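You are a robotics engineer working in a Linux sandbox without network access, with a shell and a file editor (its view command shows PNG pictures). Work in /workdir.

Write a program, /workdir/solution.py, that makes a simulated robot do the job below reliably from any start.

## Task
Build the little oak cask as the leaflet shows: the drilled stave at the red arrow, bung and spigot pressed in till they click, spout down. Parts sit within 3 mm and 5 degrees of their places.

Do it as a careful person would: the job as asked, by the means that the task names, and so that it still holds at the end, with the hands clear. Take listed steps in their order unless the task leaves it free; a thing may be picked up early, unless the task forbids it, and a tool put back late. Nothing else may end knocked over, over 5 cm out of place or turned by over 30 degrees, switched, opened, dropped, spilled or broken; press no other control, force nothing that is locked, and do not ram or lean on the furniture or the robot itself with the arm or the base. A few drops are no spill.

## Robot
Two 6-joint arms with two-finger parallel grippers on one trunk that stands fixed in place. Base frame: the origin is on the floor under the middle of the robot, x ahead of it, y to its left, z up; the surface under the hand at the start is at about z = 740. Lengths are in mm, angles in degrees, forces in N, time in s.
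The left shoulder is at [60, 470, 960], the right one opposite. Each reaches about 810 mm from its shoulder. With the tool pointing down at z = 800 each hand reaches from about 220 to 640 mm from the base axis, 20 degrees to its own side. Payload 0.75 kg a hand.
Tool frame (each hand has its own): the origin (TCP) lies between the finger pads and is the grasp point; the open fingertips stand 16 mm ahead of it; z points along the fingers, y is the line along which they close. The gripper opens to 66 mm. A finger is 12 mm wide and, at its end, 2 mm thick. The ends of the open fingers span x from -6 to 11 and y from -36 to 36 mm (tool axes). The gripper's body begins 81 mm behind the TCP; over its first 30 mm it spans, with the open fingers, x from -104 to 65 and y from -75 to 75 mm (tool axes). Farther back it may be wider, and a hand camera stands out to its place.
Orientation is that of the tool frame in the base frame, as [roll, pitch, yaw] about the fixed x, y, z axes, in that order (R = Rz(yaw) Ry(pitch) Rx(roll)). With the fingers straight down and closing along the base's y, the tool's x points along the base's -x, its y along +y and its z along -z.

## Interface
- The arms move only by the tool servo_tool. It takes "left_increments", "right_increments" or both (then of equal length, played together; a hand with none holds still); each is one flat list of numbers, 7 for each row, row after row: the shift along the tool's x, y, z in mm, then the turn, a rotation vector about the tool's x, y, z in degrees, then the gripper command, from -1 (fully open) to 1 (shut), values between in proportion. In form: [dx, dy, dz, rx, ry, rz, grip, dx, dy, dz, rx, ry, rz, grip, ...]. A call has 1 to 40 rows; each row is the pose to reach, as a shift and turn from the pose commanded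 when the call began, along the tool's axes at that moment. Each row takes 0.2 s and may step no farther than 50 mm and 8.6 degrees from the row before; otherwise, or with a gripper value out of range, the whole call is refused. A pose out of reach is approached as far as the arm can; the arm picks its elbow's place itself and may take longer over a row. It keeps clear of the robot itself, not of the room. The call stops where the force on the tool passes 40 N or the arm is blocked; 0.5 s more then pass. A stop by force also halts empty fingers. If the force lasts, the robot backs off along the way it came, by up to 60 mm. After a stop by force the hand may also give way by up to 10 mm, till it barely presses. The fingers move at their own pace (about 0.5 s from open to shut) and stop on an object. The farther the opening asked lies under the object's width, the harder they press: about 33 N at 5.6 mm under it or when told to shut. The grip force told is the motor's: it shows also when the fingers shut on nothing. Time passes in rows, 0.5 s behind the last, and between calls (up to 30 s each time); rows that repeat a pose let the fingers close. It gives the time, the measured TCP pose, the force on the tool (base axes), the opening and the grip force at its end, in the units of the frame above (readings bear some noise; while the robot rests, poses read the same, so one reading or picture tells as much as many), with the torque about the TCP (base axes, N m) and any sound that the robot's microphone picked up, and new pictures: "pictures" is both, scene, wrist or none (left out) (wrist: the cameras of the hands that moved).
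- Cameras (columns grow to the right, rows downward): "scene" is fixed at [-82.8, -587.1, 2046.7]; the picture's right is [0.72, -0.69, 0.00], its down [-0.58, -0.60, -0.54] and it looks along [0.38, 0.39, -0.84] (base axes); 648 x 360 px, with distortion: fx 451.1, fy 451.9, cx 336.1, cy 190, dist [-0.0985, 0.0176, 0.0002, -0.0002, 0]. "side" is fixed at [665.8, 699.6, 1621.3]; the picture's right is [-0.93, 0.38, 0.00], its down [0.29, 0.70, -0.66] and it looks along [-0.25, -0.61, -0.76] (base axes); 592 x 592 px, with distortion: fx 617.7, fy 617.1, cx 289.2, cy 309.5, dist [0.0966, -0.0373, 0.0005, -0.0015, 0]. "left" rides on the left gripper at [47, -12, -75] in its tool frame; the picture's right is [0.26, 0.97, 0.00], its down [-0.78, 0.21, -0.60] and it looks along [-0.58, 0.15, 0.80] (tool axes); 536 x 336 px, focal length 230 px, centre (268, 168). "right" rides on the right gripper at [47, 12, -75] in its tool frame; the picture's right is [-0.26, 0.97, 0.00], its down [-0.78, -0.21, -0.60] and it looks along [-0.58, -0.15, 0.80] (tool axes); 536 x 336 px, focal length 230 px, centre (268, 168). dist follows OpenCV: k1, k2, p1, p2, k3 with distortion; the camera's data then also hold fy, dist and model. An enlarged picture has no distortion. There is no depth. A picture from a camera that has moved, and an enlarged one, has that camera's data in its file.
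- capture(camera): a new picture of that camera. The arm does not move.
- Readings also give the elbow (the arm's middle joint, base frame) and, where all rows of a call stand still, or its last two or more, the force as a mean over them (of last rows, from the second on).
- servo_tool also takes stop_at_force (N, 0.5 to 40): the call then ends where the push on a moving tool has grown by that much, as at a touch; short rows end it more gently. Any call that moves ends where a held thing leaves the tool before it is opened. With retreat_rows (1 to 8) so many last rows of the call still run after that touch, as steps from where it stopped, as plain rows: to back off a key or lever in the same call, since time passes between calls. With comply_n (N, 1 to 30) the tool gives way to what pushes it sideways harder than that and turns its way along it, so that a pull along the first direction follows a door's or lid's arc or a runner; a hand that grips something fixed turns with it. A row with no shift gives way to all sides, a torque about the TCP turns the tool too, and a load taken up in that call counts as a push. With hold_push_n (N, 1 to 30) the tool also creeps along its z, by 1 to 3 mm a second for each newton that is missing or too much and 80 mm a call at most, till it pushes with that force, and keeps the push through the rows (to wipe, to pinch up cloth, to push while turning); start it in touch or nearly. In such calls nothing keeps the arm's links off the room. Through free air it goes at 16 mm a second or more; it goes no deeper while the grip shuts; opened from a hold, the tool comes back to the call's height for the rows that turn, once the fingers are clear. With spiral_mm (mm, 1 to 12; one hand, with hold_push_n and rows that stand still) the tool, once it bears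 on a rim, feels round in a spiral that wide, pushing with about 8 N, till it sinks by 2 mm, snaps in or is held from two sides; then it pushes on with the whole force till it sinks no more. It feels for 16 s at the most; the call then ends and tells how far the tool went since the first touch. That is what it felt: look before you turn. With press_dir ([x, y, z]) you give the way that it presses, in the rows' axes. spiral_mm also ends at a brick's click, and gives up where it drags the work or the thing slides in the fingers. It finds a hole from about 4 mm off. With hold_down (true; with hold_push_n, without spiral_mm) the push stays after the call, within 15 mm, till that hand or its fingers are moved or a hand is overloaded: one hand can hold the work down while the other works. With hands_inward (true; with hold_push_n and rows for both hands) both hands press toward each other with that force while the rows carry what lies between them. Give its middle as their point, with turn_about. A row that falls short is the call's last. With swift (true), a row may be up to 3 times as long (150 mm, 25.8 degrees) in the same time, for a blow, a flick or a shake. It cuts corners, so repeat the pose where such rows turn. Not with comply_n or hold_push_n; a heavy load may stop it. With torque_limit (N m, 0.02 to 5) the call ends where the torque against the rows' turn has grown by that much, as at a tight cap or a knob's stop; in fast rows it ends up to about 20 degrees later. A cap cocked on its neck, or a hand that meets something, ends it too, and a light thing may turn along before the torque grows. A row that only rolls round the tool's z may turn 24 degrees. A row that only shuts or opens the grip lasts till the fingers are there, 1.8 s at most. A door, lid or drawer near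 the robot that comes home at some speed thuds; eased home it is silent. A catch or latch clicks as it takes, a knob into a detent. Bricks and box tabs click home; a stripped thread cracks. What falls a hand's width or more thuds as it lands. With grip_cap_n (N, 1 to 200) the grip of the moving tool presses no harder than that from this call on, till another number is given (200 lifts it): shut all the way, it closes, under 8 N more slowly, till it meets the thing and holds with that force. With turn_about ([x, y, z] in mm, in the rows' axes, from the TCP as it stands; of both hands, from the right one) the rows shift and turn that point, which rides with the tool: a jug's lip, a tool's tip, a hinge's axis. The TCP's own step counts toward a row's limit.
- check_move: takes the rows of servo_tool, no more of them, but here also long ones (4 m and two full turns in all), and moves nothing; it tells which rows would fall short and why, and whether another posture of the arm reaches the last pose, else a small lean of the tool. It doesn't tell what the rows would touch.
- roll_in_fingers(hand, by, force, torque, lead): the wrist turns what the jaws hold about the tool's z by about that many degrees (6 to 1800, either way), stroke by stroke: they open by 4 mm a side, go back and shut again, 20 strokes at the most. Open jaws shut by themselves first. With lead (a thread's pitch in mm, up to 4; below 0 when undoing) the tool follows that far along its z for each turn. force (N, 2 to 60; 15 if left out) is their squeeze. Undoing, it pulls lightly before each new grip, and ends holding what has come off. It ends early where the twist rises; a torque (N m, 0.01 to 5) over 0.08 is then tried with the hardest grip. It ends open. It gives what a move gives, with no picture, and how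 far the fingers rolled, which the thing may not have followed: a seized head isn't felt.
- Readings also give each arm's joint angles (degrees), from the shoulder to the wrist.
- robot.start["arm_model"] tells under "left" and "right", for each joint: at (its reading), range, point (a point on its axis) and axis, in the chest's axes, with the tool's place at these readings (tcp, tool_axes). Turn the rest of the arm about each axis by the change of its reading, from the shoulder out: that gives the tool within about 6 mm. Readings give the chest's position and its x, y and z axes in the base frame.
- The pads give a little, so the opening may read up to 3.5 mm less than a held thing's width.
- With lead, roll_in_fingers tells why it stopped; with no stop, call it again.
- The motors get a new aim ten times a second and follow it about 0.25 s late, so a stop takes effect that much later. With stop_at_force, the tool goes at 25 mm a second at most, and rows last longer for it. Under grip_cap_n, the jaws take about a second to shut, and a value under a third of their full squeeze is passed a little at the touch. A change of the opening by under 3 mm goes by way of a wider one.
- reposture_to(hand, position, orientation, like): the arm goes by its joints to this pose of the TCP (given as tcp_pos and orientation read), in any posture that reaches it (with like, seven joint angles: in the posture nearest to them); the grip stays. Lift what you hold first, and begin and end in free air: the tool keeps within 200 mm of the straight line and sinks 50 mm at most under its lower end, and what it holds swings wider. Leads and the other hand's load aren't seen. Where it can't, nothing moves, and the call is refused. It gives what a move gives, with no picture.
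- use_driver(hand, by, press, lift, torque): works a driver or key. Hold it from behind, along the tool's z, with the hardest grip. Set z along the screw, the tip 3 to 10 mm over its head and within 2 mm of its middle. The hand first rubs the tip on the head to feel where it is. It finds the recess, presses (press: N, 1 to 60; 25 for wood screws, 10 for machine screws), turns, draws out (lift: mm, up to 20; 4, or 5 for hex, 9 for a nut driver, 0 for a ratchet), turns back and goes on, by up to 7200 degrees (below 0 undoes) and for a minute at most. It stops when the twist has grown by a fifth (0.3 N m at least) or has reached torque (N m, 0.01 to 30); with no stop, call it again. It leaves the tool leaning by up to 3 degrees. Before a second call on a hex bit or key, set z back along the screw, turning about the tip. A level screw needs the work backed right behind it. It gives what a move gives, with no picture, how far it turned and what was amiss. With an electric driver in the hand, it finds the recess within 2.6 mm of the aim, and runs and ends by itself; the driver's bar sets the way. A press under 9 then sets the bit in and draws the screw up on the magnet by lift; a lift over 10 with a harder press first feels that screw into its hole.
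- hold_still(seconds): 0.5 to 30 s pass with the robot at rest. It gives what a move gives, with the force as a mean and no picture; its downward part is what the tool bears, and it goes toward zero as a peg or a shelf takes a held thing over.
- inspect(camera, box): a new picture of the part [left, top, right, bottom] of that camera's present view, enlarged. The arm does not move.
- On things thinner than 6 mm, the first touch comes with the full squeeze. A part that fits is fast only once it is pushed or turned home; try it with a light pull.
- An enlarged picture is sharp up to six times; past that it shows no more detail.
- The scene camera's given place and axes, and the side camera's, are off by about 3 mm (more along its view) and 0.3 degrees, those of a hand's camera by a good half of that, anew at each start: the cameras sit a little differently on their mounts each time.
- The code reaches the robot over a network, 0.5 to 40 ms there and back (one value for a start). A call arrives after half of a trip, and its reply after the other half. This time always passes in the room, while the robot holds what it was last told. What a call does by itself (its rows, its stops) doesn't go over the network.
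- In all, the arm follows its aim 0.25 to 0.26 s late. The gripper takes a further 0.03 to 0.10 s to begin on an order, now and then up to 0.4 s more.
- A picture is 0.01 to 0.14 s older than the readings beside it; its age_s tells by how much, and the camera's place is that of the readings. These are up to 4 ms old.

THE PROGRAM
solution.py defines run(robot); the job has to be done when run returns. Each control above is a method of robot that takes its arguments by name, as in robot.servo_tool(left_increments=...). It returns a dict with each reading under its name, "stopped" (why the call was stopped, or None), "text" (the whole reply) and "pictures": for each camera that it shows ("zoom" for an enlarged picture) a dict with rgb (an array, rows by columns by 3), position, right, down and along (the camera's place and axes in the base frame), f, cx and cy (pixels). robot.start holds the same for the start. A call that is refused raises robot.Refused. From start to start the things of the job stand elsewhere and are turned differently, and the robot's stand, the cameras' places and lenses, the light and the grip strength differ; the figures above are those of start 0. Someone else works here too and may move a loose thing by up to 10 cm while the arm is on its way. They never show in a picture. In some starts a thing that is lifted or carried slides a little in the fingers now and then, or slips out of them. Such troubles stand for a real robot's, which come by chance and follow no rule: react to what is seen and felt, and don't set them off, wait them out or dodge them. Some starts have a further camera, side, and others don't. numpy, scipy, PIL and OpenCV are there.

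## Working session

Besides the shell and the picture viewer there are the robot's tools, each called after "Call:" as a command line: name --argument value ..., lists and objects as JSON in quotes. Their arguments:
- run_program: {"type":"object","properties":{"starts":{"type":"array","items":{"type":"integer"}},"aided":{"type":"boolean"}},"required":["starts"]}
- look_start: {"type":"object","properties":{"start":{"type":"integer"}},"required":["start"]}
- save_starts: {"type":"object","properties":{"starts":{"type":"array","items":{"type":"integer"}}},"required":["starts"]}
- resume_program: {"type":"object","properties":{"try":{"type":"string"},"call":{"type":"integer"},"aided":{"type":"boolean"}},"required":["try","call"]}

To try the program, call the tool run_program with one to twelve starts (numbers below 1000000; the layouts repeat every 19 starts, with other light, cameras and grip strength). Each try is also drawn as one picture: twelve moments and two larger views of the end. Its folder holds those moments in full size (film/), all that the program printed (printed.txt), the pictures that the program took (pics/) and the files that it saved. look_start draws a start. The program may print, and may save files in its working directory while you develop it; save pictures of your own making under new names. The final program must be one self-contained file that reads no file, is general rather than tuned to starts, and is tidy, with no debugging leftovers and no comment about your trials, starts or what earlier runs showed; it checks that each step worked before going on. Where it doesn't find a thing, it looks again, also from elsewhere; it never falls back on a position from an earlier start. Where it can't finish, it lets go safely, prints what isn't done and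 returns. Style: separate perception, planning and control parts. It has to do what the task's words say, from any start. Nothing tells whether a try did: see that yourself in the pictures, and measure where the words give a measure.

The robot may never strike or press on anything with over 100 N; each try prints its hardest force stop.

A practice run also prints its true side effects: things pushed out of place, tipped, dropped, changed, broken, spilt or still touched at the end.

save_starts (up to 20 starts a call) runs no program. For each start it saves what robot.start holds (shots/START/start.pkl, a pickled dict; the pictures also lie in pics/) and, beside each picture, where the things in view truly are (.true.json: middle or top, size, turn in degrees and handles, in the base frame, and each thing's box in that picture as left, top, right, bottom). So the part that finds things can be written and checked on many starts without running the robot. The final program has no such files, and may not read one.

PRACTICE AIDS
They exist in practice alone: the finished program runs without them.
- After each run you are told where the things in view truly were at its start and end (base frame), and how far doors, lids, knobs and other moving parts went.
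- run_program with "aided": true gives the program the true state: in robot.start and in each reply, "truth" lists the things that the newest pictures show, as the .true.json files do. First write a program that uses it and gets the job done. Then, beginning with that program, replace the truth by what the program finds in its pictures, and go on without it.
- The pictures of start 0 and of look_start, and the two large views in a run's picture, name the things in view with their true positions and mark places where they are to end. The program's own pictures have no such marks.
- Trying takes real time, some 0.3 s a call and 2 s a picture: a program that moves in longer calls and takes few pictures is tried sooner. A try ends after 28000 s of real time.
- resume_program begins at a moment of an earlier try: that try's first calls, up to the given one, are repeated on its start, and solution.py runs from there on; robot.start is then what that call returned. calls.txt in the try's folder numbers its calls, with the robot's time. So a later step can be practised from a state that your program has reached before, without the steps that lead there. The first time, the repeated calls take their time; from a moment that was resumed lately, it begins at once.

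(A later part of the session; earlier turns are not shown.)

```bash
cd /workdir && cat src/a_geom.py src/b_arm.py src/c_kit.py
```

```text
import copy
import itertools
from dataclasses import dataclass, field, replace
from functools import cached_property

import cv2
import numpy as np
from scipy.linalg import block_diag
from scipy.sparse.csgraph import dijkstra
from scipy.spatial import ConvexHull, cKDTree
from scipy.spatial.transform import Rotation

# ======================================================================================
# Geometry. Lengths are in mm and angles in degrees; a pose is a 4 x 4 matrix.
# ======================================================================================

X, Y, Z = np.eye(3)


def norm(v):
    return np.linalg.norm(v, axis=-1)


def dot(a, b):
    return np.einsum("...i,...i->...", a, b)


def unit(v):
    v = np.asarray(v, float)
    return v / np.maximum(norm(v), 1e-12)[..., None]


def rot(vector):
    """The rotation matrix of a rotation vector, or one for each of several."""
    vector = np.array(vector, float)
    return Rotation.from_rotvec(vector.reshape(-1, 3), degrees=True).as_matrix().reshape(vector.shape + (3,))


def rotvec(matrix):
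    rotations = Rotation.from_matrix(matrix[..., :3, :3].reshape(-1, 3, 3))
    return rotations.as_rotvec(degrees=True).reshape(matrix.shape[:-2] + (3,))


def pose(position=(0, 0, 0), rotation=np.eye(3)):
    """One pose, or a stack of them."""
    stack = np.broadcast_shapes(np.shape(position)[:-1], np.shape(rotation)[:-2])
    result = np.zeros(stack + (4, 4))
    result[..., :3, :3], result[..., :3, 3], result[..., 3, 3] = rotation, position, 1
    return result


def turn(vector):
    return pose(rotation=rot(vector))


def frame(position, z, y):
    """The pose whose z axis lies along z and whose y axis lies as near as it can to y."""
    z = unit(z)
    x = unit(np.cross(y, z))
    return pose(position, np.stack(np.broadcast_arrays(x, np.cross(z, x), z), -1))


def inv(p):
    back = np.swapaxes(p[..., :3, :3], -1, -2)
    return pose(-(back @ p[..., :3, 3:])[..., 0], back)


def apply(p, points):
    """The points as carried by a pose, or by each of a stack of poses."""
    points = np.asarray(points, float)
    origin = p[..., :3, 3] if points.ndim == 1 else p[..., None, :3, 3]
    return points @ np.swapaxes(p[..., :3, :3], -1, -2) + origin


def nudged(p, twist):
    """The pose shifted by twist[:3] and turned about its origin by twist[3:], in base axes."""
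    return pose(p[..., :3, 3] + twist[..., :3], rot(twist[..., 3:]) @ p[..., :3, :3])


def twist_between(a, b):
    return np.concatenate([b[..., :3, 3] - a[..., :3, 3], rotvec(b @ inv(a))], -1)


def gap(a, b):
    """How far two poses lie apart: (mm, degrees)."""
    twist = twist_between(a, b)
    return norm(twist[..., :3]), norm(twist[..., 3:])


def angle(a, b):
    return np.degrees(np.arccos(np.clip(dot(unit(a), unit(b)), -1, 1)))


def heading(degrees):
    radians = np.radians(degrees)
    return np.stack([np.cos(radians), np.sin(radians), 0 * radians], -1)


def azimuth(v):
    return np.degrees(np.arctan2(v[1], v[0]))


def box(x0, x1, y0, y1, z0, z1):
    return np.array(list(itertools.product((x0, x1), (y0, y1), (z0, z1))), float)


def circle(radius, z, sides=24, start=0.0):
    return np.array([radius * heading(start + 360 * k / sides) + z * Z for k in range(sides)])


def lathe(profile, sides=24, start=0.0):
    """The corners of a round body, from (radius, z) pairs."""
    return np.vstack([circle(radius, z, sides, start) for radius, z in profile])


def ball(centre, radius):
    return centre + radius * np.vstack([np.eye(3), -np.eye(3)])


def rectangle(half_x, half_y, z):
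    return np.array([[half_x, half_y, z], [-half_x, half_y, z],
                     [-half_x, -half_y, z], [half_x, -half_y, z]], float)


class Solid:
    """A convex body: its corners, its faces as planes, and its edges with their faces."""

    def __init__(self, corners):
        self.corners = np.asarray(corners, float)
        hull = ConvexHull(self.corners)
        planes = hull.equations
        _, first = np.unique(np.round(planes * [200, 200, 200, 5]) + 0.0, axis=0, return_index=True)
        self.planes = planes[first]
        self.centre = (self.corners.min(0) + self.corners.max(0)) / 2
        self.radius = norm(self.corners - self.centre).max()
        self.edges = []
        for i, (simplex, neighbours) in enumerate(zip(hull.simplices, hull.neighbors)):
            for k, j in enumerate(neighbours):
                if i < j and planes[i, :3] @ planes[j, :3] < 0.9995:
                    self.edges.append((*np.delete(simplex, k), planes[i, :3], planes[j, :3]))

    @cached_property
    def skin(self):
        """Points spread over the surface, the corners among them."""
        spacing, points = np.clip(self.radius / 8, 2.5, 18), [self.corners]
        for a, b, c in self.corners[ConvexHull(self.corners).simplices]:
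            steps = int(2 * max(norm(a - b), norm(b - c), norm(c - a)) / spacing) + 1
            i, j = np.tril_indices(steps + 1)
            points.append(a + np.outer(i, b - a) / steps + np.outer(j, c - b) / steps)
        points = np.vstack(points)
        return points[np.unique(np.round(points / spacing), axis=0, return_index=True)[1]]

    def distance(self, points):
        """A lower bound of the points' distances, negative inside."""
        flat = points.reshape(-1, 3)
        return (self.planes[:, :3] @ flat.T + self.planes[:, 3:]).max(0).reshape(points.shape[:-1])

    def hides(self, eyes, points, slack):
        """Which points lie behind this body as seen from their eyes; slack grows the body."""
        hidden = passes_near(eyes, points, self.centre, self.radius + abs(slack))
        if hidden.any():
            outside = self.planes[:, :3] @ eyes[hidden].T + self.planes[:, 3:] - slack
            rate = self.planes[:, :3] @ (points - eyes)[hidden].T
            crossing = -outside / np.where(np.abs(rate) < 1e-9, 1e-9, rate)
            enter = np.where(rate <= -1e-9, crossing, 0).max(0)
            leave = np.where(rate > -1e-9, crossing, 1).min(0)
            hidden[hidden] = np.maximum(enter, 0) < np.minimum(leave, 1)
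        return hidden


def passes_near(starts, ends, centre, radius):
    rays, to_centre = ends - starts, centre - starts
    along = np.clip(dot(rays, to_centre) / dot(rays, rays), 0, 1)
    miss = rays * along[..., None] - to_centre
    return dot(miss, miss) < radius ** 2


class Shape:
    """A thing's form: convex solids, and points along the edges that a camera can show.

    marks are (corners of a closed line, normal) pairs: rims of holes and painted outlines.
    blocks are solids that hide and obstruct things but whose edges are not sought in pictures.
    patches are (points, normal, shade): where the surface is light (above 0) or dark (below 0).
    bulk, if given, are simpler solids that stand for the shape where it must not bump.
    """

    def __init__(self, solids=(), marks=(), blocks=(), spacing=3.0, bulk=(), patches=()):
        self.solids = [Solid(corners) for corners in (*solids, *blocks)]
        corners = np.vstack([solid.corners for solid in self.solids])
        self.bulk = [Solid(corners) for corners in bulk] or self.solids
        self.corners, self.spacing = corners, spacing
        self.patches = np.array([np.r_[point, n, shade] for points, normal, shade in patches
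                                 for point, n in zip(*np.broadcast_arrays(points, normal))]).reshape(-1, 7)
        self.centre = (corners.min(0) + corners.max(0)) / 2
        self.radius = norm(corners - self.centre).max()
        lines = [(solid.corners[a], solid.corners[b], n1, n2)
                 for solid in self.solids[:len(solids)] for a, b, n1, n2 in solid.edges]
        rows = self._sample(lines, spacing)
        points, n1, n2 = rows[:, :3], rows[:, 6:9], rows[:, 9:]
        rows = rows[self._ends_face(points, n1, n2) | self._ends_face(points, n2, n1)]
        lines = [(a, b, n, n) for loop, normal in marks
                 for a, b, n in zip(loop, np.roll(loop, -1, 0), np.broadcast_to(normal, loop.shape))]
        rows = np.vstack([rows, self._sample(lines, spacing)])
        self.points, self.tangents, self.normal1, self.normal2 = np.split(rows, 4, 1)
        bend = dot(self.normal1, self.normal2)
        self.rounded = (bend > 0.85) & (bend < 0.99999)

    @staticmethod
    def _sample(lines, spacing):
        rows = []
        for a, b, n1, n2 in lines:
            length = norm(b - a)
            if length > 1.2:
                count = max(1, round(length / spacing))
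                rows += [np.r_[a + (b - a) * (k + 0.5) / count, (b - a) / length, n1, n2]
                         for k in range(count)]
        return np.array(rows).reshape(-1, 12)

    def _ends_face(self, points, normal, other):
        """Whether an exposed face ends at these points, rather than running on flush."""
        outward = 0.3 * unit(other - normal * dot(normal, other)[:, None])
        exposed = self.distance(points - outward + 0.02 * normal) > 0
        meets_wall = self.distance(points + outward + 0.02 * normal) < 0
        drops_off = self.distance(points + outward - 0.02 * normal) > 0
        return exposed & (meets_wall | drops_off)

    def facing(self, eye):
        """The edge points that face the eye; of rounded surfaces, those on the outline."""
        to_eye = eye - self.points
        front1, front2 = dot(self.normal1, to_eye) > 0, dot(self.normal2, to_eye) > 0
        return np.flatnonzero(np.where(self.rounded, front1 != front2, front1 | front2))

    def distance(self, points):
        return np.min([solid.distance(points) for solid in self.solids], 0)

    def nudged(self, at, twist):
        """The pose after a twist about the shape's middle."""
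        return nudged(at @ pose(self.centre), twist) @ pose(-self.centre)

    def twist(self, a, b):
        return twist_between(a @ pose(self.centre), b @ pose(self.centre))


class Body:
    """A shape at a pose."""

    def __init__(self, name, shape, at):
        self.name, self.shape, self.pose = name, shape, at

    @property
    def centre(self):
        return apply(self.pose, self.shape.centre)

    def moved(self, by):
        return Body(self.name, self.shape, by @ self.pose)

    def hides(self, eyes, points, slack=0.0):
        hidden = passes_near(eyes, points, self.centre, self.shape.radius + abs(slack))
        if hidden.any():
            back = inv(self.pose)
            eyes = apply(back, np.broadcast_to(eyes, points.shape)[hidden])
            points = apply(back, points[hidden])
            hidden[hidden] = np.any([solid.hides(eyes, points, slack)
                                     for solid in self.shape.solids], 0)
        return hidden

    def distance(self, points):
        return self.shape.distance(apply(inv(self.pose), points))


def hidden_by(bodies, eyes, points, slack=-0.15):
    hidden = np.zeros(points.shape[:-1], bool)
    for body in bodies:
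        hidden |= body.hides(eyes, points, slack)
    return hidden


# ======================================================================================
# Kinematics. Six joints: waist, shoulder, elbow, forearm roll, wrist pitch, tool roll.
# ======================================================================================

HANDS = ("left", "right")
OTHER = {"left": "right", "right": "left"}
SHOULDER = {"left": np.array([60.0, 470, 960]), "right": np.array([60.0, -470, 960])}
UPPER_ARM, FOREARM, HAND_LENGTH = np.array([59.55, 0, 300]), 300.0, 199.8
JOINT_LOW = np.array([-170, -98, 28, -168, 9, -168])
JOINT_HIGH = np.array([170, 66, 172, 168, 105, 168])
CAMERA_MOUNT = {"left": pose([47, -12, -75], rot([-31.15, -23.98, 72.46])),
                "right": pose([47, 12, -75], rot([-25.68, -33.38, 100.81]))}

# The ways in which an arm differs from its readings, and how large each usually is.
OFFSET, PLAY, SHIFT, LEAN, LENGTH, SAG = (slice(0, 6), slice(6, 12), slice(12, 15),
                                          slice(15, 17), slice(17, 20), slice(20, 23))
ARM_ERROR_SIZE = np.array([1.2, 1.2, 1.2, 3, 3, 3] + [0.2, 0.1, 0.1, 0.25, 0.2, 0.3] + [4] * 3
                          + [0.3] * 2 + [1.5] * 3 + [0.6] * 3)


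def spin(axis, degrees):
    """Rotation matrices about a coordinate axis, one for each angle."""
    radians = np.radians(degrees)
    i, j = (axis + 1) % 3, (axis + 2) % 3
    matrices = np.zeros(np.shape(radians) + (3, 3))
    matrices[..., axis, axis] = 1
    matrices[..., i, i] = matrices[..., j, j] = np.cos(radians)
    matrices[..., j, i] = np.sin(radians)
    matrices[..., i, j] = -np.sin(radians)
    return matrices


def forward(hand, joints, errors=np.zeros(len(ARM_ERROR_SIZE))):
    """The tool's pose and the elbow's place, for any number of postures or sets of errors."""
    q = joints + errors[..., OFFSET] + errors[..., PLAY]
    upper = np.sin(np.radians(q[..., 1] + 11))
    fore = np.sin(np.radians(q[..., 1] + q[..., 2]))
    tool = (fore * np.cos(np.radians(q[..., 4])) + np.cos(np.radians(q[..., 1] + q[..., 2]))
            * np.sin(np.radians(q[..., 4])) * np.cos(np.radians(q[..., 3])))
    sag = errors[..., SAG] * np.stack([0.6 * upper + 0.4 * fore, fore, tool], -1)
    lean, stretch = errors[..., LEAN], 1 + errors[..., LENGTH] / 300
    axes = (spin(0, lean[..., 0]) @ spin(1, lean[..., 1]) @ spin(2, q[..., 0])
            @ spin(1, q[..., 1] + sag[..., 0]))
    elbow = SHOULDER[hand] + errors[..., SHIFT] + axes @ UPPER_ARM * stretch[..., :1]
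    axes = axes @ spin(1, q[..., 2] + sag[..., 1] - 90)
    wrist = elbow + axes[..., 0] * FOREARM * stretch[..., 1:2]
    axes = axes @ spin(0, q[..., 3]) @ spin(1, q[..., 4] + sag[..., 2] * np.cos(np.radians(q[..., 3])))
    axes = axes @ spin(0, q[..., 5]) @ spin(1, 90)
    return pose(wrist + axes[..., 2] * HAND_LENGTH * stretch[..., 2:], axes), elbow


def backward(hand, tool):
    """The postures whose readings are these poses; the arm is straight where it falls short."""
    reach = tool[..., :3, 3] - HAND_LENGTH * tool[..., :3, 2] - SHOULDER[hand]
    span, upper = norm(reach), norm(UPPER_ARM)
    crook = np.degrees(np.arctan2(UPPER_ARM[0], UPPER_ARM[2]))

    def corner(a, b, opposite):
        return np.degrees(np.arccos(np.clip((a * a + b * b - opposite ** 2) / (2 * a * b), -1, 1)))

    waist = np.degrees(np.arctan2(reach[..., 1], reach[..., 0]))
    shoulder = np.degrees(np.arccos(reach[..., 2] / span)) - corner(upper, span, FOREARM) - crook
    elbow = 180 - corner(upper, FOREARM, span) + crook
    rest = spin(1, 90 - shoulder - elbow) @ spin(2, -waist) @ tool[..., :3, :3] @ spin(1, -90)
    wrist = np.degrees([np.arctan2(rest[..., 1, 0], -rest[..., 2, 0]),
                        np.arccos(np.clip(rest[..., 0, 0], -1, 1)),
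                        np.arctan2(rest[..., 0, 1], rest[..., 0, 2])])
    return np.stack([waist, shoulder, elbow, *wrist], -1)


def room_to_move(joints):
    """How many degrees the tightest joint has left; negative for a posture that can't be."""
    return np.minimum(joints - JOINT_LOW, JOINT_HIGH - joints).min(-1)


# ======================================================================================
# The shapes of the kit and of the robot.
# ======================================================================================

# The kit's own frame has its origin in the middle of the base's top face.
MAT_LEVEL, TABLE_LEVEL, TABLE_EDGE = -39.3, -49.3, -239.7
SLOT_RADIUS, TAP_SLOT = 52.6, 180
STAVE_HEIGHT, TENON_LENGTH, STAVE_INSIDE = 150, 14, -7.1
STAVE_STEPS = ((62.8, 0, 17), (60.2, 17, 73), (57.6, 73, 123.3), (55, 123.3, 150))
TAP_HOLE = np.array([7.6, 0, 54.6])
RACK_SLOTS = np.array([[x, 244.5 + 54 * k, -21.8] for x in (-69.9, 35.2) for k in range(-2, 3)])
STICK_HOLDER, SPIGOT_REST = np.array([-160, 243, -36.0]), np.array([-134.8, 0, -9.8])


def kit_shapes():
    """The kit as the cameras see it; the base, racks and holders alone; the mat and the table alone."""
    slot = rectangle(3.75, 9.25, 0) + SLOT_RADIUS * X
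    marks = [(apply(turn(36 * k * Z), slot), Z) for k in range(10)]
    marks += [(circle(9.4, 0, 16), Z), (np.array([[-62, 0, 0], [-72, 9.5, 0], [-72, -9.5, 0]]), Z),
              (rectangle(154.2, 409.7, MAT_LEVEL) - 45.5 * X, Z), (circle(8.8, -17.8, 16) + [-160, 187.1, 0], Z)]
    solids = [lathe([(71.9, 0), (71.9, -19.8)], 20, 9), box(-79.6, 79.6, -79.6, 79.6, MAT_LEVEL, -19.8),
              box(-180, -140, 165.2, 265, MAT_LEVEL, -17.8), box(-159.3, -135.5, -11.8, 11.8, MAT_LEVEL, -17.8)]
    solids += [box(x - 17.9, x + 17.9, 109.4, 378.9, MAT_LEVEL, -21.8) for x in set(RACK_SLOTS[:, 0])]
    marks += [(rectangle(4, 9.7, 0) + slot, Z) for slot in RACK_SLOTS]
    marks += [(np.array([[TABLE_EDGE, y, TABLE_LEVEL] for y in (-440, 440)]), np.array([Z, -Z]))]
    blocks = [box(-199.7, 108.7, -409.7, 409.7, TABLE_LEVEL, MAT_LEVEL),
              box(TABLE_EDGE, 600, -900, 900, TABLE_LEVEL - 40, TABLE_LEVEL)]
    return Shape(solids, marks, blocks, 4), Shape(blocks=solids), Shape(blocks=blocks)


def leaflet_shape():
    """An A3 sheet that leans back on its stand; the origin is the middle of its lower edge."""
    sheet = apply(turn(30 * Y), box(0, 2, -210, 210, 0, 297))
    stand = np.vstack([apply(turn(30 * Y), box(4, 5, -190, 190, 10, 200)), box(10, 190, -200, 200, 0, 1)])
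    return Shape([sheet], blocks=[stand], spacing=10)


def tap_hole_marks():
    return [(apply(pose([x, 0, TAP_HOLE[2]], rot(90 * Y)), circle(radius, 0, 14)), np.sign(x) * X)
            for x, radius in ((STAVE_INSIDE, 5.5), (TAP_HOLE[0], 5.1), (TAP_HOLE[0], 9.5))]


def stave_shape(marks=()):
    """x points out of the cask and z up; the origin is in the shoulder, over the tenon."""
    solids = [box(-3.5, 3.5, -9, 9, -TENON_LENGTH, 0)]
    for radius, low, high in STAVE_STEPS:
        section = np.vstack([radius * heading(np.linspace(-17.4, 17.4, 7)) - SLOT_RADIUS * X,
                             [[STAVE_INSIDE, -14.2, 0], [STAVE_INSIDE, 14.2, 0]]])
        solids.append(np.vstack([section + low * Z, section + high * Z]))
    middle = np.array([[0, y, z] for y in (-7, 7) for z in (10, 35, 80, 110, 140)])
    return Shape(solids, marks, bulk=[np.vstack(solids[1:]), solids[0]],
                 patches=[(middle + STAVE_INSIDE * X, -X, -0.5), (middle + 5 * X, X, 0.3)])


def stick_shape():
    """The origin is in the foot; the top end has no grooves."""
    return Shape([lathe([(8.6, 0), (8.6, 120)], 20)], spacing=2.5,
                 patches=[(circle(8.6, z, 6), circle(1, 0, 6), -0.4) for z in range(25, 120, 20)])


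def hoop_shape(radius, height, wall=2.1):
    """The origin is in the middle of the lower rim."""
    pieces = [np.array([r * heading(15.0 * (k + j)) + z * Z for r in (radius - wall + 0.5, radius - 0.1)
                        for j in (0, 1) for z in (0, height)]) for k in range(24)]
    outward = circle(1, 0, 60, 3)
    rims = [(circle(radius, height, 60), Z), (circle(radius - wall, height, 60), Z),
            (circle(radius, 0, 60), outward), (circle(radius - wall, 0, 60), -outward)]
    return Shape(marks=rims, blocks=pieces, spacing=7, bulk=[np.vstack(pieces[k:k + 2]) for k in range(0, 24, 2)])


def lid_shape():
    """The origin is in the underside of the rim."""
    return Shape([lathe([(43, -8), (43, 0)], 32), lathe([(55.2, 0), (55.2, 7.3)], 40),
                  lathe([(20, 7.3), (20, 23)])], [(circle(8.9, 23, 16), Z)], patches=[(circle(42, 7.3, 12), Z, 0.4)])


def bung_shape():
    """The origin is in the underside of the head."""
    return Shape([lathe([(6.9, -15), (8.5, -12.2), (8.5, 0)], 20),
                  lathe([(13.9, 0), (13.9, 11.7), (12.2, 14.1)])], spacing=2,
                 patches=[(circle(6, 14.1, 4), Z, -0.3), (circle(13.9, 6, 8), circle(1, 0, 8), -0.3),
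                          (circle(8.5, -9, 8), circle(1, 0, 8), 0.3)])


def spigot_shape():
    """The plug points along x from the origin; the spout points down."""
    plug = apply(turn(90 * Y), lathe([(4.8, 0), (4.8, 9.6), (3.8, 13)], 16))
    return Shape([box(-39.1, 0, -7.5, 7.5, -7.4, 7.7), plug, box(-32.2, -7, -2.7, 2.7, 13.8, 21.7),
                  lathe([(4.8, -7.4), (3.9, -23.8)], 16) - 31 * X], spacing=2)


def finger_solids(side, opening=0.0):
    """The blade of a finger and its root, in the tool's frame."""
    def section(z, x0, x1, y0, y1):
        return [(x, side * (opening / 2 + y), z) for x in (x0, x1) for y in (y0, y1)]

    blade = section(15.5, -1, 8.8, 0, 1.8) + section(-40, -11, 22.3, 0, 17)
    root = section(-40, -11, 22.3, 0, 17) + section(-52, -14, 31, 0, 23) + section(-81, -14, 31, 0, 36)
    return np.array(blade), np.array(root)


def open_fingers_shape():
    """The edges by which a hand's camera finds its own place on the hand."""
    blades, roots = zip(*[finger_solids(side, FULL_OPENING) for side in (1, -1)])
    windows = [(np.array([[4.5, 0, -5.1], [14.1, 0, -40], [-2.2, 0, -40]]) + side * FULL_OPENING / 2 * Y,
                -side * Y) for side in (1, -1)]
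    return Shape(blades, windows, roots, 1.5)


FULL_OPENING = 66.0
PAD = np.array([2.5, 0, 6])
KIT, FIXTURES, FLOOR = kit_shapes()
LEAFLET, OPEN_FINGERS = leaflet_shape(), open_fingers_shape()
STAVE, TAP_STAVE, STICK = stave_shape(), stave_shape(tap_hole_marks()), stick_shape()
TAP_HOLE_ONLY = Shape(marks=tap_hole_marks(), blocks=[box(-6, 6, -9, 9, 45, 64)])
HOOPS = {"iron hoop": hoop_shape(62.8, 20), "steel hoop": hoop_shape(60.3, 16), "brass hoop": hoop_shape(57.8, 16)}
LID, BUNG, SPIGOT = lid_shape(), bung_shape(), spigot_shape()
# What is left of a part without the end that goes into a hole.
CORES = {STAVE: Shape(blocks=[STAVE.bulk[0].corners]), STICK: Shape(blocks=[lathe([(8.6, 21), (8.6, 120)])]),
         BUNG: Shape(blocks=[BUNG.solids[1].corners])}
FINGERS = {side: Shape(blocks=finger_solids(side)) for side in (1, -1)}
BRACKET = np.array([[x, y, z] for y in (-24, 24) for x, z in ((-30, -110), (-104, -91), (-117, -120), (-72, -142), (-30, -142))])
PALM = Shape(blocks=[box(-20, 30, -75, 75, -100, -75), box(-30, 30, -35, 35, -150, -100), BRACKET,
                     box(30, 65, -30, 30, -110, -65), box(-30, 30, -32, 32, -225, -150)])
LIMB = Shape(blocks=[box(-32, 32, -32, 32, -20, 320)])
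STAND = Body("stand", Shape(blocks=[box(-300, 170, -600, 600, 770, 835), box(0, 120, 410, 530, 835, 1000),
                                    box(0, 120, -530, -410, 835, 1000)]), np.eye(4))
```

```bash
cd /workdir && cat src/d_vision.py src/e_world.py
```

```text
# ======================================================================================
# Perception: laying the edges of known shapes onto the edges in pictures.
# ======================================================================================

EDGE_BY_CHANCE = 0.25


class View:
    """A picture without distortion, and the pose of its camera (x right, y down, z ahead)."""

    def __init__(self, picture, at=None, occluders=()):
        self.rgb, self.focal = picture["rgb"], picture["f"]
        self.middle = np.array([picture["cx"], picture["cy"]]) - 0.5
        self.size = np.array(self.rgb.shape[1::-1])
        self.pose, self.occluders = at, list(occluders)
        if "dist" in picture:
            lens, ideal = (np.array([[self.focal, 0, self.middle[0]], [0, fy, self.middle[1]], [0, 0, 1]])
                           for fy in (picture["fy"], self.focal))
            self.rgb = cv2.undistort(self.rgb, lens, np.asarray(picture["dist"]), None, ideal)
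        self._ridges = {}

    @cached_property
    def tensor(self):
        smooth = cv2.GaussianBlur(np.log(self.rgb.astype(np.float32) + 25), (0, 0), 0.9)
        gx, gy = cv2.Scharr(smooth, -1, 1, 0) / 32, cv2.Scharr(smooth, -1, 0, 1) / 32
        return np.stack([dot(gx, gx), dot(gx, gy), dot(gy, gy)], -1)

    def seen_from(self, origin):
        """The same view, with its poses given in another frame."""
        other, back = copy.copy(self), inv(origin)
        other.pose, other._ridges = back @ self.pose, {}
        other.occluders = [body.moved(back) for body in self.occluders]
        return other

    @property
    def eye(self):
        return self.pose[:3, 3]

    def project(self, points):
        local = apply(inv(self.pose), points)
        return local[..., :2] / np.maximum(local[..., 2:], 1) * self.focal + self.middle

    def rays(self, pixels):
        flat = (np.asarray(pixels, float) - self.middle) / self.focal
        return unit(np.concatenate([flat, np.ones_like(flat[..., :1])], -1)) @ self.pose[:3, :3].T

    def shows(self, points, bodies=()):
        pixels = self.project(points)
        seen = (((pixels > 3) & (pixels < self.size - 4)).all(-1)
                & ((points - self.eye) @ self.pose[:3, 2] > 20))
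        seen[seen] = ~(hidden_by(bodies, self.eye, points[seen])
                       | hidden_by(self.occluders, self.eye, points[seen], 1.0))
        return seen

    @cached_property
    def middle_shade(self):
        """The green level that lies halfway between charred and bare oak."""
        return 0.45 * np.percentile(self.rgb[::4, ::4, 1], 92) + 1

    def lightness(self, pixels):
        """From -1 for dark to 1 for light."""
        u, v = np.round(pixels).astype(int).T
        return np.clip(2.5 * np.log((self.rgb[v, u, 1] + 1.0) / self.middle_shade), -1, 1)

    @staticmethod
    def _edge_strength(tensor, nx, ny):
        """The squared contrast across a line with this normal, and how like an edge it is (0 to 1)."""
        across = np.maximum(tensor[..., 0] * nx * nx + tensor[..., 1] * 2 * nx * ny
                            + tensor[..., 2] * ny * ny, 0)
        along = tensor[..., 0] + tensor[..., 2] - across
        return across, (across / (across + 6 * along + 0.03 ** 2)) ** 2

    def ridge_maps(self, blur):
        """For eight directions, how much more edge lies near each pixel than in its surroundings."""
        maps = []
        for nx, ny, _ in heading(22.5 * np.arange(8)).tolist():
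            across, strength = self._edge_strength(self.tensor, nx, ny)
            strength *= across > cv2.blur(across, (5, 5))
            ridge = cv2.GaussianBlur(strength, (0, 0), blur) - cv2.blur(strength, (int(8 * blur + 7) | 1,) * 2)
            maps.append(np.pad(ridge[1:-1, 1:-1], 1))
        return np.array(maps)

    def ridges(self, blur):
        if blur not in self._ridges:
            self._ridges[blur] = self.ridge_maps(blur).astype(np.float16)
        return self._ridges[blur]

    def edges_near(self, pixels, normals, reach):
        """The offsets and strengths of the edges that cross each pixel's normal."""
        offsets = np.arange(-reach, reach + 0.01, 0.75)
        grid = (pixels[:, None] + normals[:, None] * offsets[:, None]).astype(np.float32)
        tensor = cv2.remap(self.tensor, grid[..., 0], grid[..., 1], cv2.INTER_CUBIC)
        across, strength = self._edge_strength(tensor, normals[:, :1], normals[:, 1:])
        contrast = np.sqrt(across)
        before, at, after = contrast[:, :-2], contrast[:, 1:-1], contrast[:, 2:]
        fine = 0.5 * (before - after) / np.minimum(before - 2 * at + after, -1e-9)
        strength = np.clip(strength[:, 1:-1], 0, 1) * ((at > before) & (at >= after))
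        best = np.argsort(-strength, 1)[:, :int(reach / 2) + 1]
        return (np.take_along_axis(offsets[1:-1] + 0.75 * np.clip(fine, -0.5, 0.5), best, 1),
                np.take_along_axis(strength, best, 1))


class Outline:
    """The edge points of a body that a view should show, weighted by how sparse they are there."""

    def __init__(self, view, body, others):
        shape, self.view = body.shape, view
        chosen = shape.facing(apply(inv(body.pose), view.eye))
        chosen = chosen[view.shows(apply(body.pose, shape.points[chosen]), [body, *others])]
        self.points, self.tangents, self.centre = shape.points[chosen], shape.tangents[chosen], shape.centre
        pixels, normals, _ = self.linearise(body.pose)
        self.directions = np.round(np.arctan2(normals[:, 1], normals[:, 0]) / np.pi * 8).astype(int) % 8
        self.weights = 1 / cKDTree(pixels).query_ball_point(pixels, 2.5, return_length=True)

    def linearise(self, at):
        """The points' pixels, their edges' normals, and how a twist moves them along those."""
        view, points = self.view, apply(at, self.points)
        pixels = view.project(points)
        along = unit(view.project(points + 0.1 * self.tangents @ at[:3, :3].T) - pixels)
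        normals = along[:, ::-1] * [-1, 1]
        depth = np.maximum((points - view.eye) @ view.pose[:3, 2:3], 1)
        slopes = (np.c_[normals * view.focal, -dot(normals, pixels - view.middle)] / depth
                  @ view.pose[:3, :3].T)
        return pixels, normals, np.c_[slopes, np.radians(np.cross(points - apply(at, self.centre), slopes))]

    def ridge_score(self, poses, blur, most=250):
        step = len(self.points) // most + 1
        local = apply((inv(self.view.pose) @ poses).astype(np.float32), self.points[::step])
        pixels = local[..., :2] * (self.view.focal / np.maximum(local[..., 2:], 1)) + (self.view.middle + 0.5)
        pixels = np.clip(pixels, 0, self.view.size - 1).astype(np.int32)
        found = self.view.ridges(blur)[self.directions[::step], pixels[..., 1], pixels[..., 0]]
        return found.astype(np.float32) @ self.weights[::step] * step


@dataclass
class Fit:
    """A pose found for a body. score grows with the edges met; share is the part that was met."""
    pose: np.ndarray
    spread: np.ndarray
    score: float = 0.0
    share: float = 0.0
    lead: float = 0.0


def outlines_of(views, body, others):
    return [o for o in (Outline(view, body, others) for view in views) if len(o.points)]


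def refine(views, body, start, spread, others, reaches=(7, 3.5), tolerance=0.8):
    """Draw the body from the start onto the nearest edges; spread is the doubt in body.pose."""
    shape, at, stiffness = body.shape, start, np.linalg.inv(spread)
    for reach in reaches:
        outlines = outlines_of(views, Body(body.name, shape, at), others)
        if not outlines:
            return Fit(start, spread)
        rows = []
        for outline in outlines:
            pixels, normals, slopes = outline.linearise(at)
            rows.append((slopes, *outline.view.edges_near(pixels, normals, reach), outline.weights))
        slopes, offsets, strengths, weights = map(np.concatenate, zip(*rows))
        so_far, twist = shape.twist(body.pose, at), np.zeros(6)
        for width in np.geomspace(max(reach / 2.5, tolerance), tolerance, 7):
            match = strengths * np.exp(-0.5 * ((offsets - (slopes @ twist)[:, None]) / width) ** 2)
            match *= (weights / (match.sum(1) + 0.15) / (2 * width ** 2))[:, None]
            information = (slopes.T * match.sum(1)) @ slopes + stiffness
            twist = np.linalg.solve(information, slopes.T @ dot(match, offsets) - stiffness @ so_far)
        at = shape.nudged(at, twist)
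    met = (strengths * np.exp(-0.5 * ((offsets - (slopes @ twist)[:, None]) / (1.25 * tolerance)) ** 2)).max(1)
    surprise = (so_far + twist) @ stiffness @ (so_far + twist) / 2
    return Fit(at, np.linalg.inv(information), weights @ (met - EDGE_BY_CHANCE) - surprise / 2,
               weights @ met / weights.sum())


def locate(views, body, spread, others=(), tries=4, samples=2000, tolerance=0.8):
    """The best pose of a body within its doubt; lead tells how far it beats any other pose."""
    shape, outlines = body.shape, outlines_of(views, body, others)
    if not outlines:
        return Fit(body.pose, spread)
    slopes = np.vstack([outline.linearise(body.pose)[2] for outline in outlines])
    slopes = np.linalg.qr(slopes, mode="r") / np.sqrt(len(slopes))
    root = np.linalg.cholesky(spread)
    _, pixel_doubts, axes = np.linalg.svd(slopes @ root)
    root = root @ axes[:len(pixel_doubts)].T
    starts = [body.pose]
    if pixel_doubts[0] > 0.8:
        random = np.random.default_rng(0)
        count = int(min(samples, 60 * np.prod(1 + pixel_doubts)))
        draws, step = np.zeros((1, len(pixel_doubts))), 1.3 * np.ones(len(pixel_doubts))
        for fineness in (1, 0.4, 0.15):
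            draws = np.vstack([draws, draws[random.integers(len(draws), size=count)]
                               + step * random.normal(size=(count, len(step)))])
            blur = min((1, 2, 4), key=lambda b: abs(b - fineness * (0.5 + pixel_doubts[0] / 4)))
            poses = shape.nudged(body.pose, draws @ root.T)
            scores = (sum(outline.ridge_score(poses, blur) for outline in outlines) * (1 + blur)
                      - dot(draws, draws) / 4)
            draws = draws[distinct(draws * pixel_doubts, scores, 1.5, 16)]
            step, count = np.minimum(0.6, 1.2 * blur / pixel_doubts), count // 2 + 50
        starts += list(shape.nudged(body.pose, draws[:tries] @ root.T))
    fits = sorted((refine(views, body, start, spread, others, tolerance=tolerance) for start in starts),
                  key=lambda fit: -fit.score)
    best = refine(views, body, fits[0].pose, spread, others, (3.5,), tolerance)
    rivals = [fit.score for fit in fits if norm(slopes @ shape.twist(best.pose, fit.pose)) > 2]
    best.lead = best.score - max([0, *rivals])
    return best


def distinct(places, scores, apart, most):
    """The indices of the best-scored places, leaving out any that lie near a better one."""
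    chosen, left = [], np.argsort(-scores)
    while len(left) and len(chosen) < most:
        chosen.append(left[0])
        left = left[norm(places[left] - places[left[0]]) > apart]
    return chosen


# ======================================================================================
# Perception: one Kalman filter over the arms' errors, the cameras' mounts and all things.
# ======================================================================================

FIXED_CAMERAS = ("scene", "side")


def doubt(mm, degrees):
    """The covariance of a twist, from one size or three for its shift and for its turn."""
    return np.diag(np.r_[np.broadcast_to(mm, 3), np.broadcast_to(degrees, 3)] ** 2.0)


IN_FRONT, IN_FRONT_DOUBT = pose([520, 0, 740 - TABLE_LEVEL]), doubt([50, 70, 4], [0.1, 0.1, 2])


def camera_pose(picture):
    return frame(picture["position"], picture["along"], picture["down"])


def hand_bodies(hand, tool, opening):
    return [Body(hand, PALM, tool),
            *[Body(hand, FINGERS[side], tool @ pose(side * opening / 2 * Y)) for side in (1, -1)]]


def arm_bodies(hand, tool, elbow, opening):
    """The palm, the two fingers, the forearm and the upper arm."""
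    wrist = apply(tool, -HAND_LENGTH * Z)
    sideways = np.cross(Z, wrist - SHOULDER[hand])
    return hand_bodies(hand, tool, opening) + [Body(hand, LIMB, frame(elbow, wrist - elbow, sideways)),
                                               Body(hand, LIMB, frame(SHOULDER[hand], elbow - SHOULDER[hand], sideways))]


class Thing(Body):
    """A body whose pose is estimated: against the kit, or in the hand that holds it."""

    def __init__(self, name, shape, slot):
        super().__init__(name, shape, np.eye(4))
        self.slot, self.anchor, self.holder, self.seated, self.drilled = slot, np.eye(4), None, False, 0.0


class World:
    def __init__(self, start):
        self.state, self.spread = np.zeros(0), np.zeros((0, 0))
        self.things, self.joints, self.opening = [], {}, {}
        self.arm_slots = {hand: self._new_slot(np.diag(ARM_ERROR_SIZE ** 2)) for hand in HANDS}
        self.mounts = dict(CAMERA_MOUNT)
        self.camera_slots = {hand: self._new_slot(doubt(1.7, 0.2)) for hand in HANDS}
        for name in FIXED_CAMERAS:
            if name in start["pictures"]:
                self.mounts[name] = camera_pose(start["pictures"][name])
                self.camera_slots[name] = self._new_slot(doubt([3, 3, 6], 0.3))
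        self.free_slots = []
        self.kit = Thing("kit", KIT, self._new_slot(IN_FRONT_DOUBT))
        self.kit.anchor = IN_FRONT
        self.things.append(self.kit)
        self.read(start)

    def _new_slot(self, spread):
        self.state = np.r_[self.state, np.zeros(len(spread))]
        self.spread = block_diag(self.spread, spread)
        return np.arange(len(self.state) - len(spread), len(self.state))

    def read(self, reply):
        """Take in new readings. A joint that has moved lies anywhere in its play again."""
        for hand in HANDS:
            axes = Rotation.from_euler("xyz", reply[hand + "_orientation"], degrees=True).as_matrix()
            joints = backward(hand, pose(reply[hand + "_tcp_pos"], axes))
            if hand in self.joints:
                play = self.arm_slots[hand][PLAY]
                kept = np.exp(-np.abs(joints - self.joints[hand]) / 1.5)
                self.state[play] *= kept
                self.spread[play] *= kept[:, None]
                self.spread[:, play] *= kept
                self.spread[play, play] += ARM_ERROR_SIZE[PLAY] ** 2 * (1 - kept ** 2)
            self.joints[hand], self.opening[hand] = joints, reply[hand + "_gripper_width"]
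        self._refresh()

    def reach(self, hand, joints):
        """Where the tool and the elbow truly are at these readings."""
        return forward(hand, joints, self.state[self.arm_slots[hand]])

    def posture(self, hand, tool):
        """The readings at which the tool truly has this pose."""
        errors = self.state[self.arm_slots[hand]]
        aim = pose(-errors[SHIFT]) @ tool
        for _ in range(2):
            joints = backward(hand, aim) - errors[OFFSET] - errors[PLAY]
            aim = aim @ inv(forward(hand, joints, errors)[0]) @ tool
        return backward(hand, aim) - errors[OFFSET] - errors[PLAY]

    def tool(self, hand, state=None):
        state = self.state if state is None else state
        return forward(hand, self.joints[hand], state[..., self.arm_slots[hand]])[0]

    def mount(self, name, state=None):
        twist = (self.state if state is None else state)[..., self.camera_slots[name]]
        return self.mounts[name] @ pose(twist[..., :3], rot(twist[..., 3:]))

    def camera(self, name, state=None):
        return self.tool(name, state) @ self.mount(name, state) if name in HANDS else self.mount(name, state)

    def _pose_of(self, thing, state):
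        twist = state[..., thing.slot]
        if thing.holder:
            return self.tool(thing.holder, state) @ nudged(pose(PAD), twist) @ pose(-PAD) @ thing.anchor
        placed = thing.shape.nudged(thing.anchor, twist)
        return placed if thing is self.kit else self._pose_of(self.kit, state) @ placed

    def _refresh(self):
        for thing in self.things:
            thing.pose = self._pose_of(thing, self.state)

    def on_kit(self, at):
        """A pose as it reads in the kit's frame."""
        return inv(self.kit.pose) @ at

    def add(self, name, shape, at, spread):
        thing = Thing(name, shape, self.free_slots.pop() if self.free_slots else self._new_slot(spread))
        self.things.append(thing)
        self.put(thing, at, spread)
        return thing

    def forget(self, thing):
        self.things.remove(thing)
        self.free_slots.append(thing.slot)

    def put(self, thing, at, spread, holder=None):
        """Start afresh on a thing. The doubt of a held one is about the pads, in the tool's axes."""
        thing.holder, thing.anchor = holder, inv(self.tool(holder) if holder else self.kit.pose) @ at
        self.state[thing.slot] = self.spread[thing.slot] = self.spread[:, thing.slot] = 0
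        self.loosen(thing, spread)
        self._refresh()

    def loosen(self, thing, spread):
        self.spread[np.ix_(thing.slot, thing.slot)] += spread

    def held_by(self, hand):
        return [thing for thing in self.things if thing.holder == hand]

    def arm(self, hand):
        return arm_bodies(hand, *self.reach(hand, self.joints[hand]), self.opening[hand])

    def in_the_way(self, name):
        """The parts of the robot that can hide things from this camera."""
        return [body for hand in HANDS for body in self.arm(hand)
                if hand != name or body.shape in FINGERS.values()]

    def view(self, name, picture):
        return View(picture, self.camera(name), self.in_the_way(name))

    def measure(self, name, view, thing, sure=(4.0, 0.3, 1.5), **search):
        """Find a thing in the view just taken by this camera, and learn from it if it is clear."""
        others = [other for other in self.things if other is not thing]
        noise, ray = doubt(0.15, 0.08), thing.centre - view.eye
        noise[:3, :3] += np.outer(ray, ray) * (0 if thing is self.kit else 0.003) ** 2
        return self._measure(name, view, thing, lambda state: self._pose_of(thing, state),
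                             others, sure, noise, search)

    def measure_fingers(self, hand, view):
        """Learn where the camera sits on the hand from the open fingers in its view."""
        view = copy.copy(view)
        view.occluders = []
        return self._measure(hand, view, Body(hand, OPEN_FINGERS, self.tool(hand)),
                             lambda state: self.tool(hand, state), [], (8.0, 0.35, 2.0), doubt(0.5, 0.5), {})

    def _measure(self, name, view, body, pose_of, others, sure, noise, search):
        camera, start = self.camera(name), pose_of(self.state)

        def seeming_twist(state):
            return body.shape.twist(start, camera @ inv(self.camera(name, state)) @ pose_of(state))

        slopes = seeming_twist(self.state + 0.01 * np.eye(len(self.state))).T / 0.01
        expected = slopes @ self.spread @ slopes.T + noise
        view.pose = camera
        fit = locate([view], body, expected, others, **search)
        if np.any(np.array([fit.score, fit.share, fit.lead]) < sure):
            return None
        gain = self.spread @ slopes.T @ np.linalg.inv(expected)
        seen, change = body.shape.twist(start, fit.pose), np.zeros(len(self.state))
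        for _ in range(3):
            change = gain @ (seen - seeming_twist(self.state + change) + slopes @ change)
        self.state += change
        self.spread -= gain @ (expected - fit.spread) @ gain.T
        self.spread = (self.spread + self.spread.T) / 2
        self._refresh()
        view.pose, view.occluders = self.camera(name), self.in_the_way(name)
        return fit

    def doubt_between(self, thing, point, other):
        """The covariance of a point that rides on a thing, as placed in the other's frame."""
        def place(state):
            return apply(inv(self._pose_of(other, state)) @ self._pose_of(thing, state), point)

        slopes = (place(self.state + 0.01 * np.eye(len(self.state))) - place(self.state)).T / 0.01
        return slopes @ self.spread @ slopes.T
```

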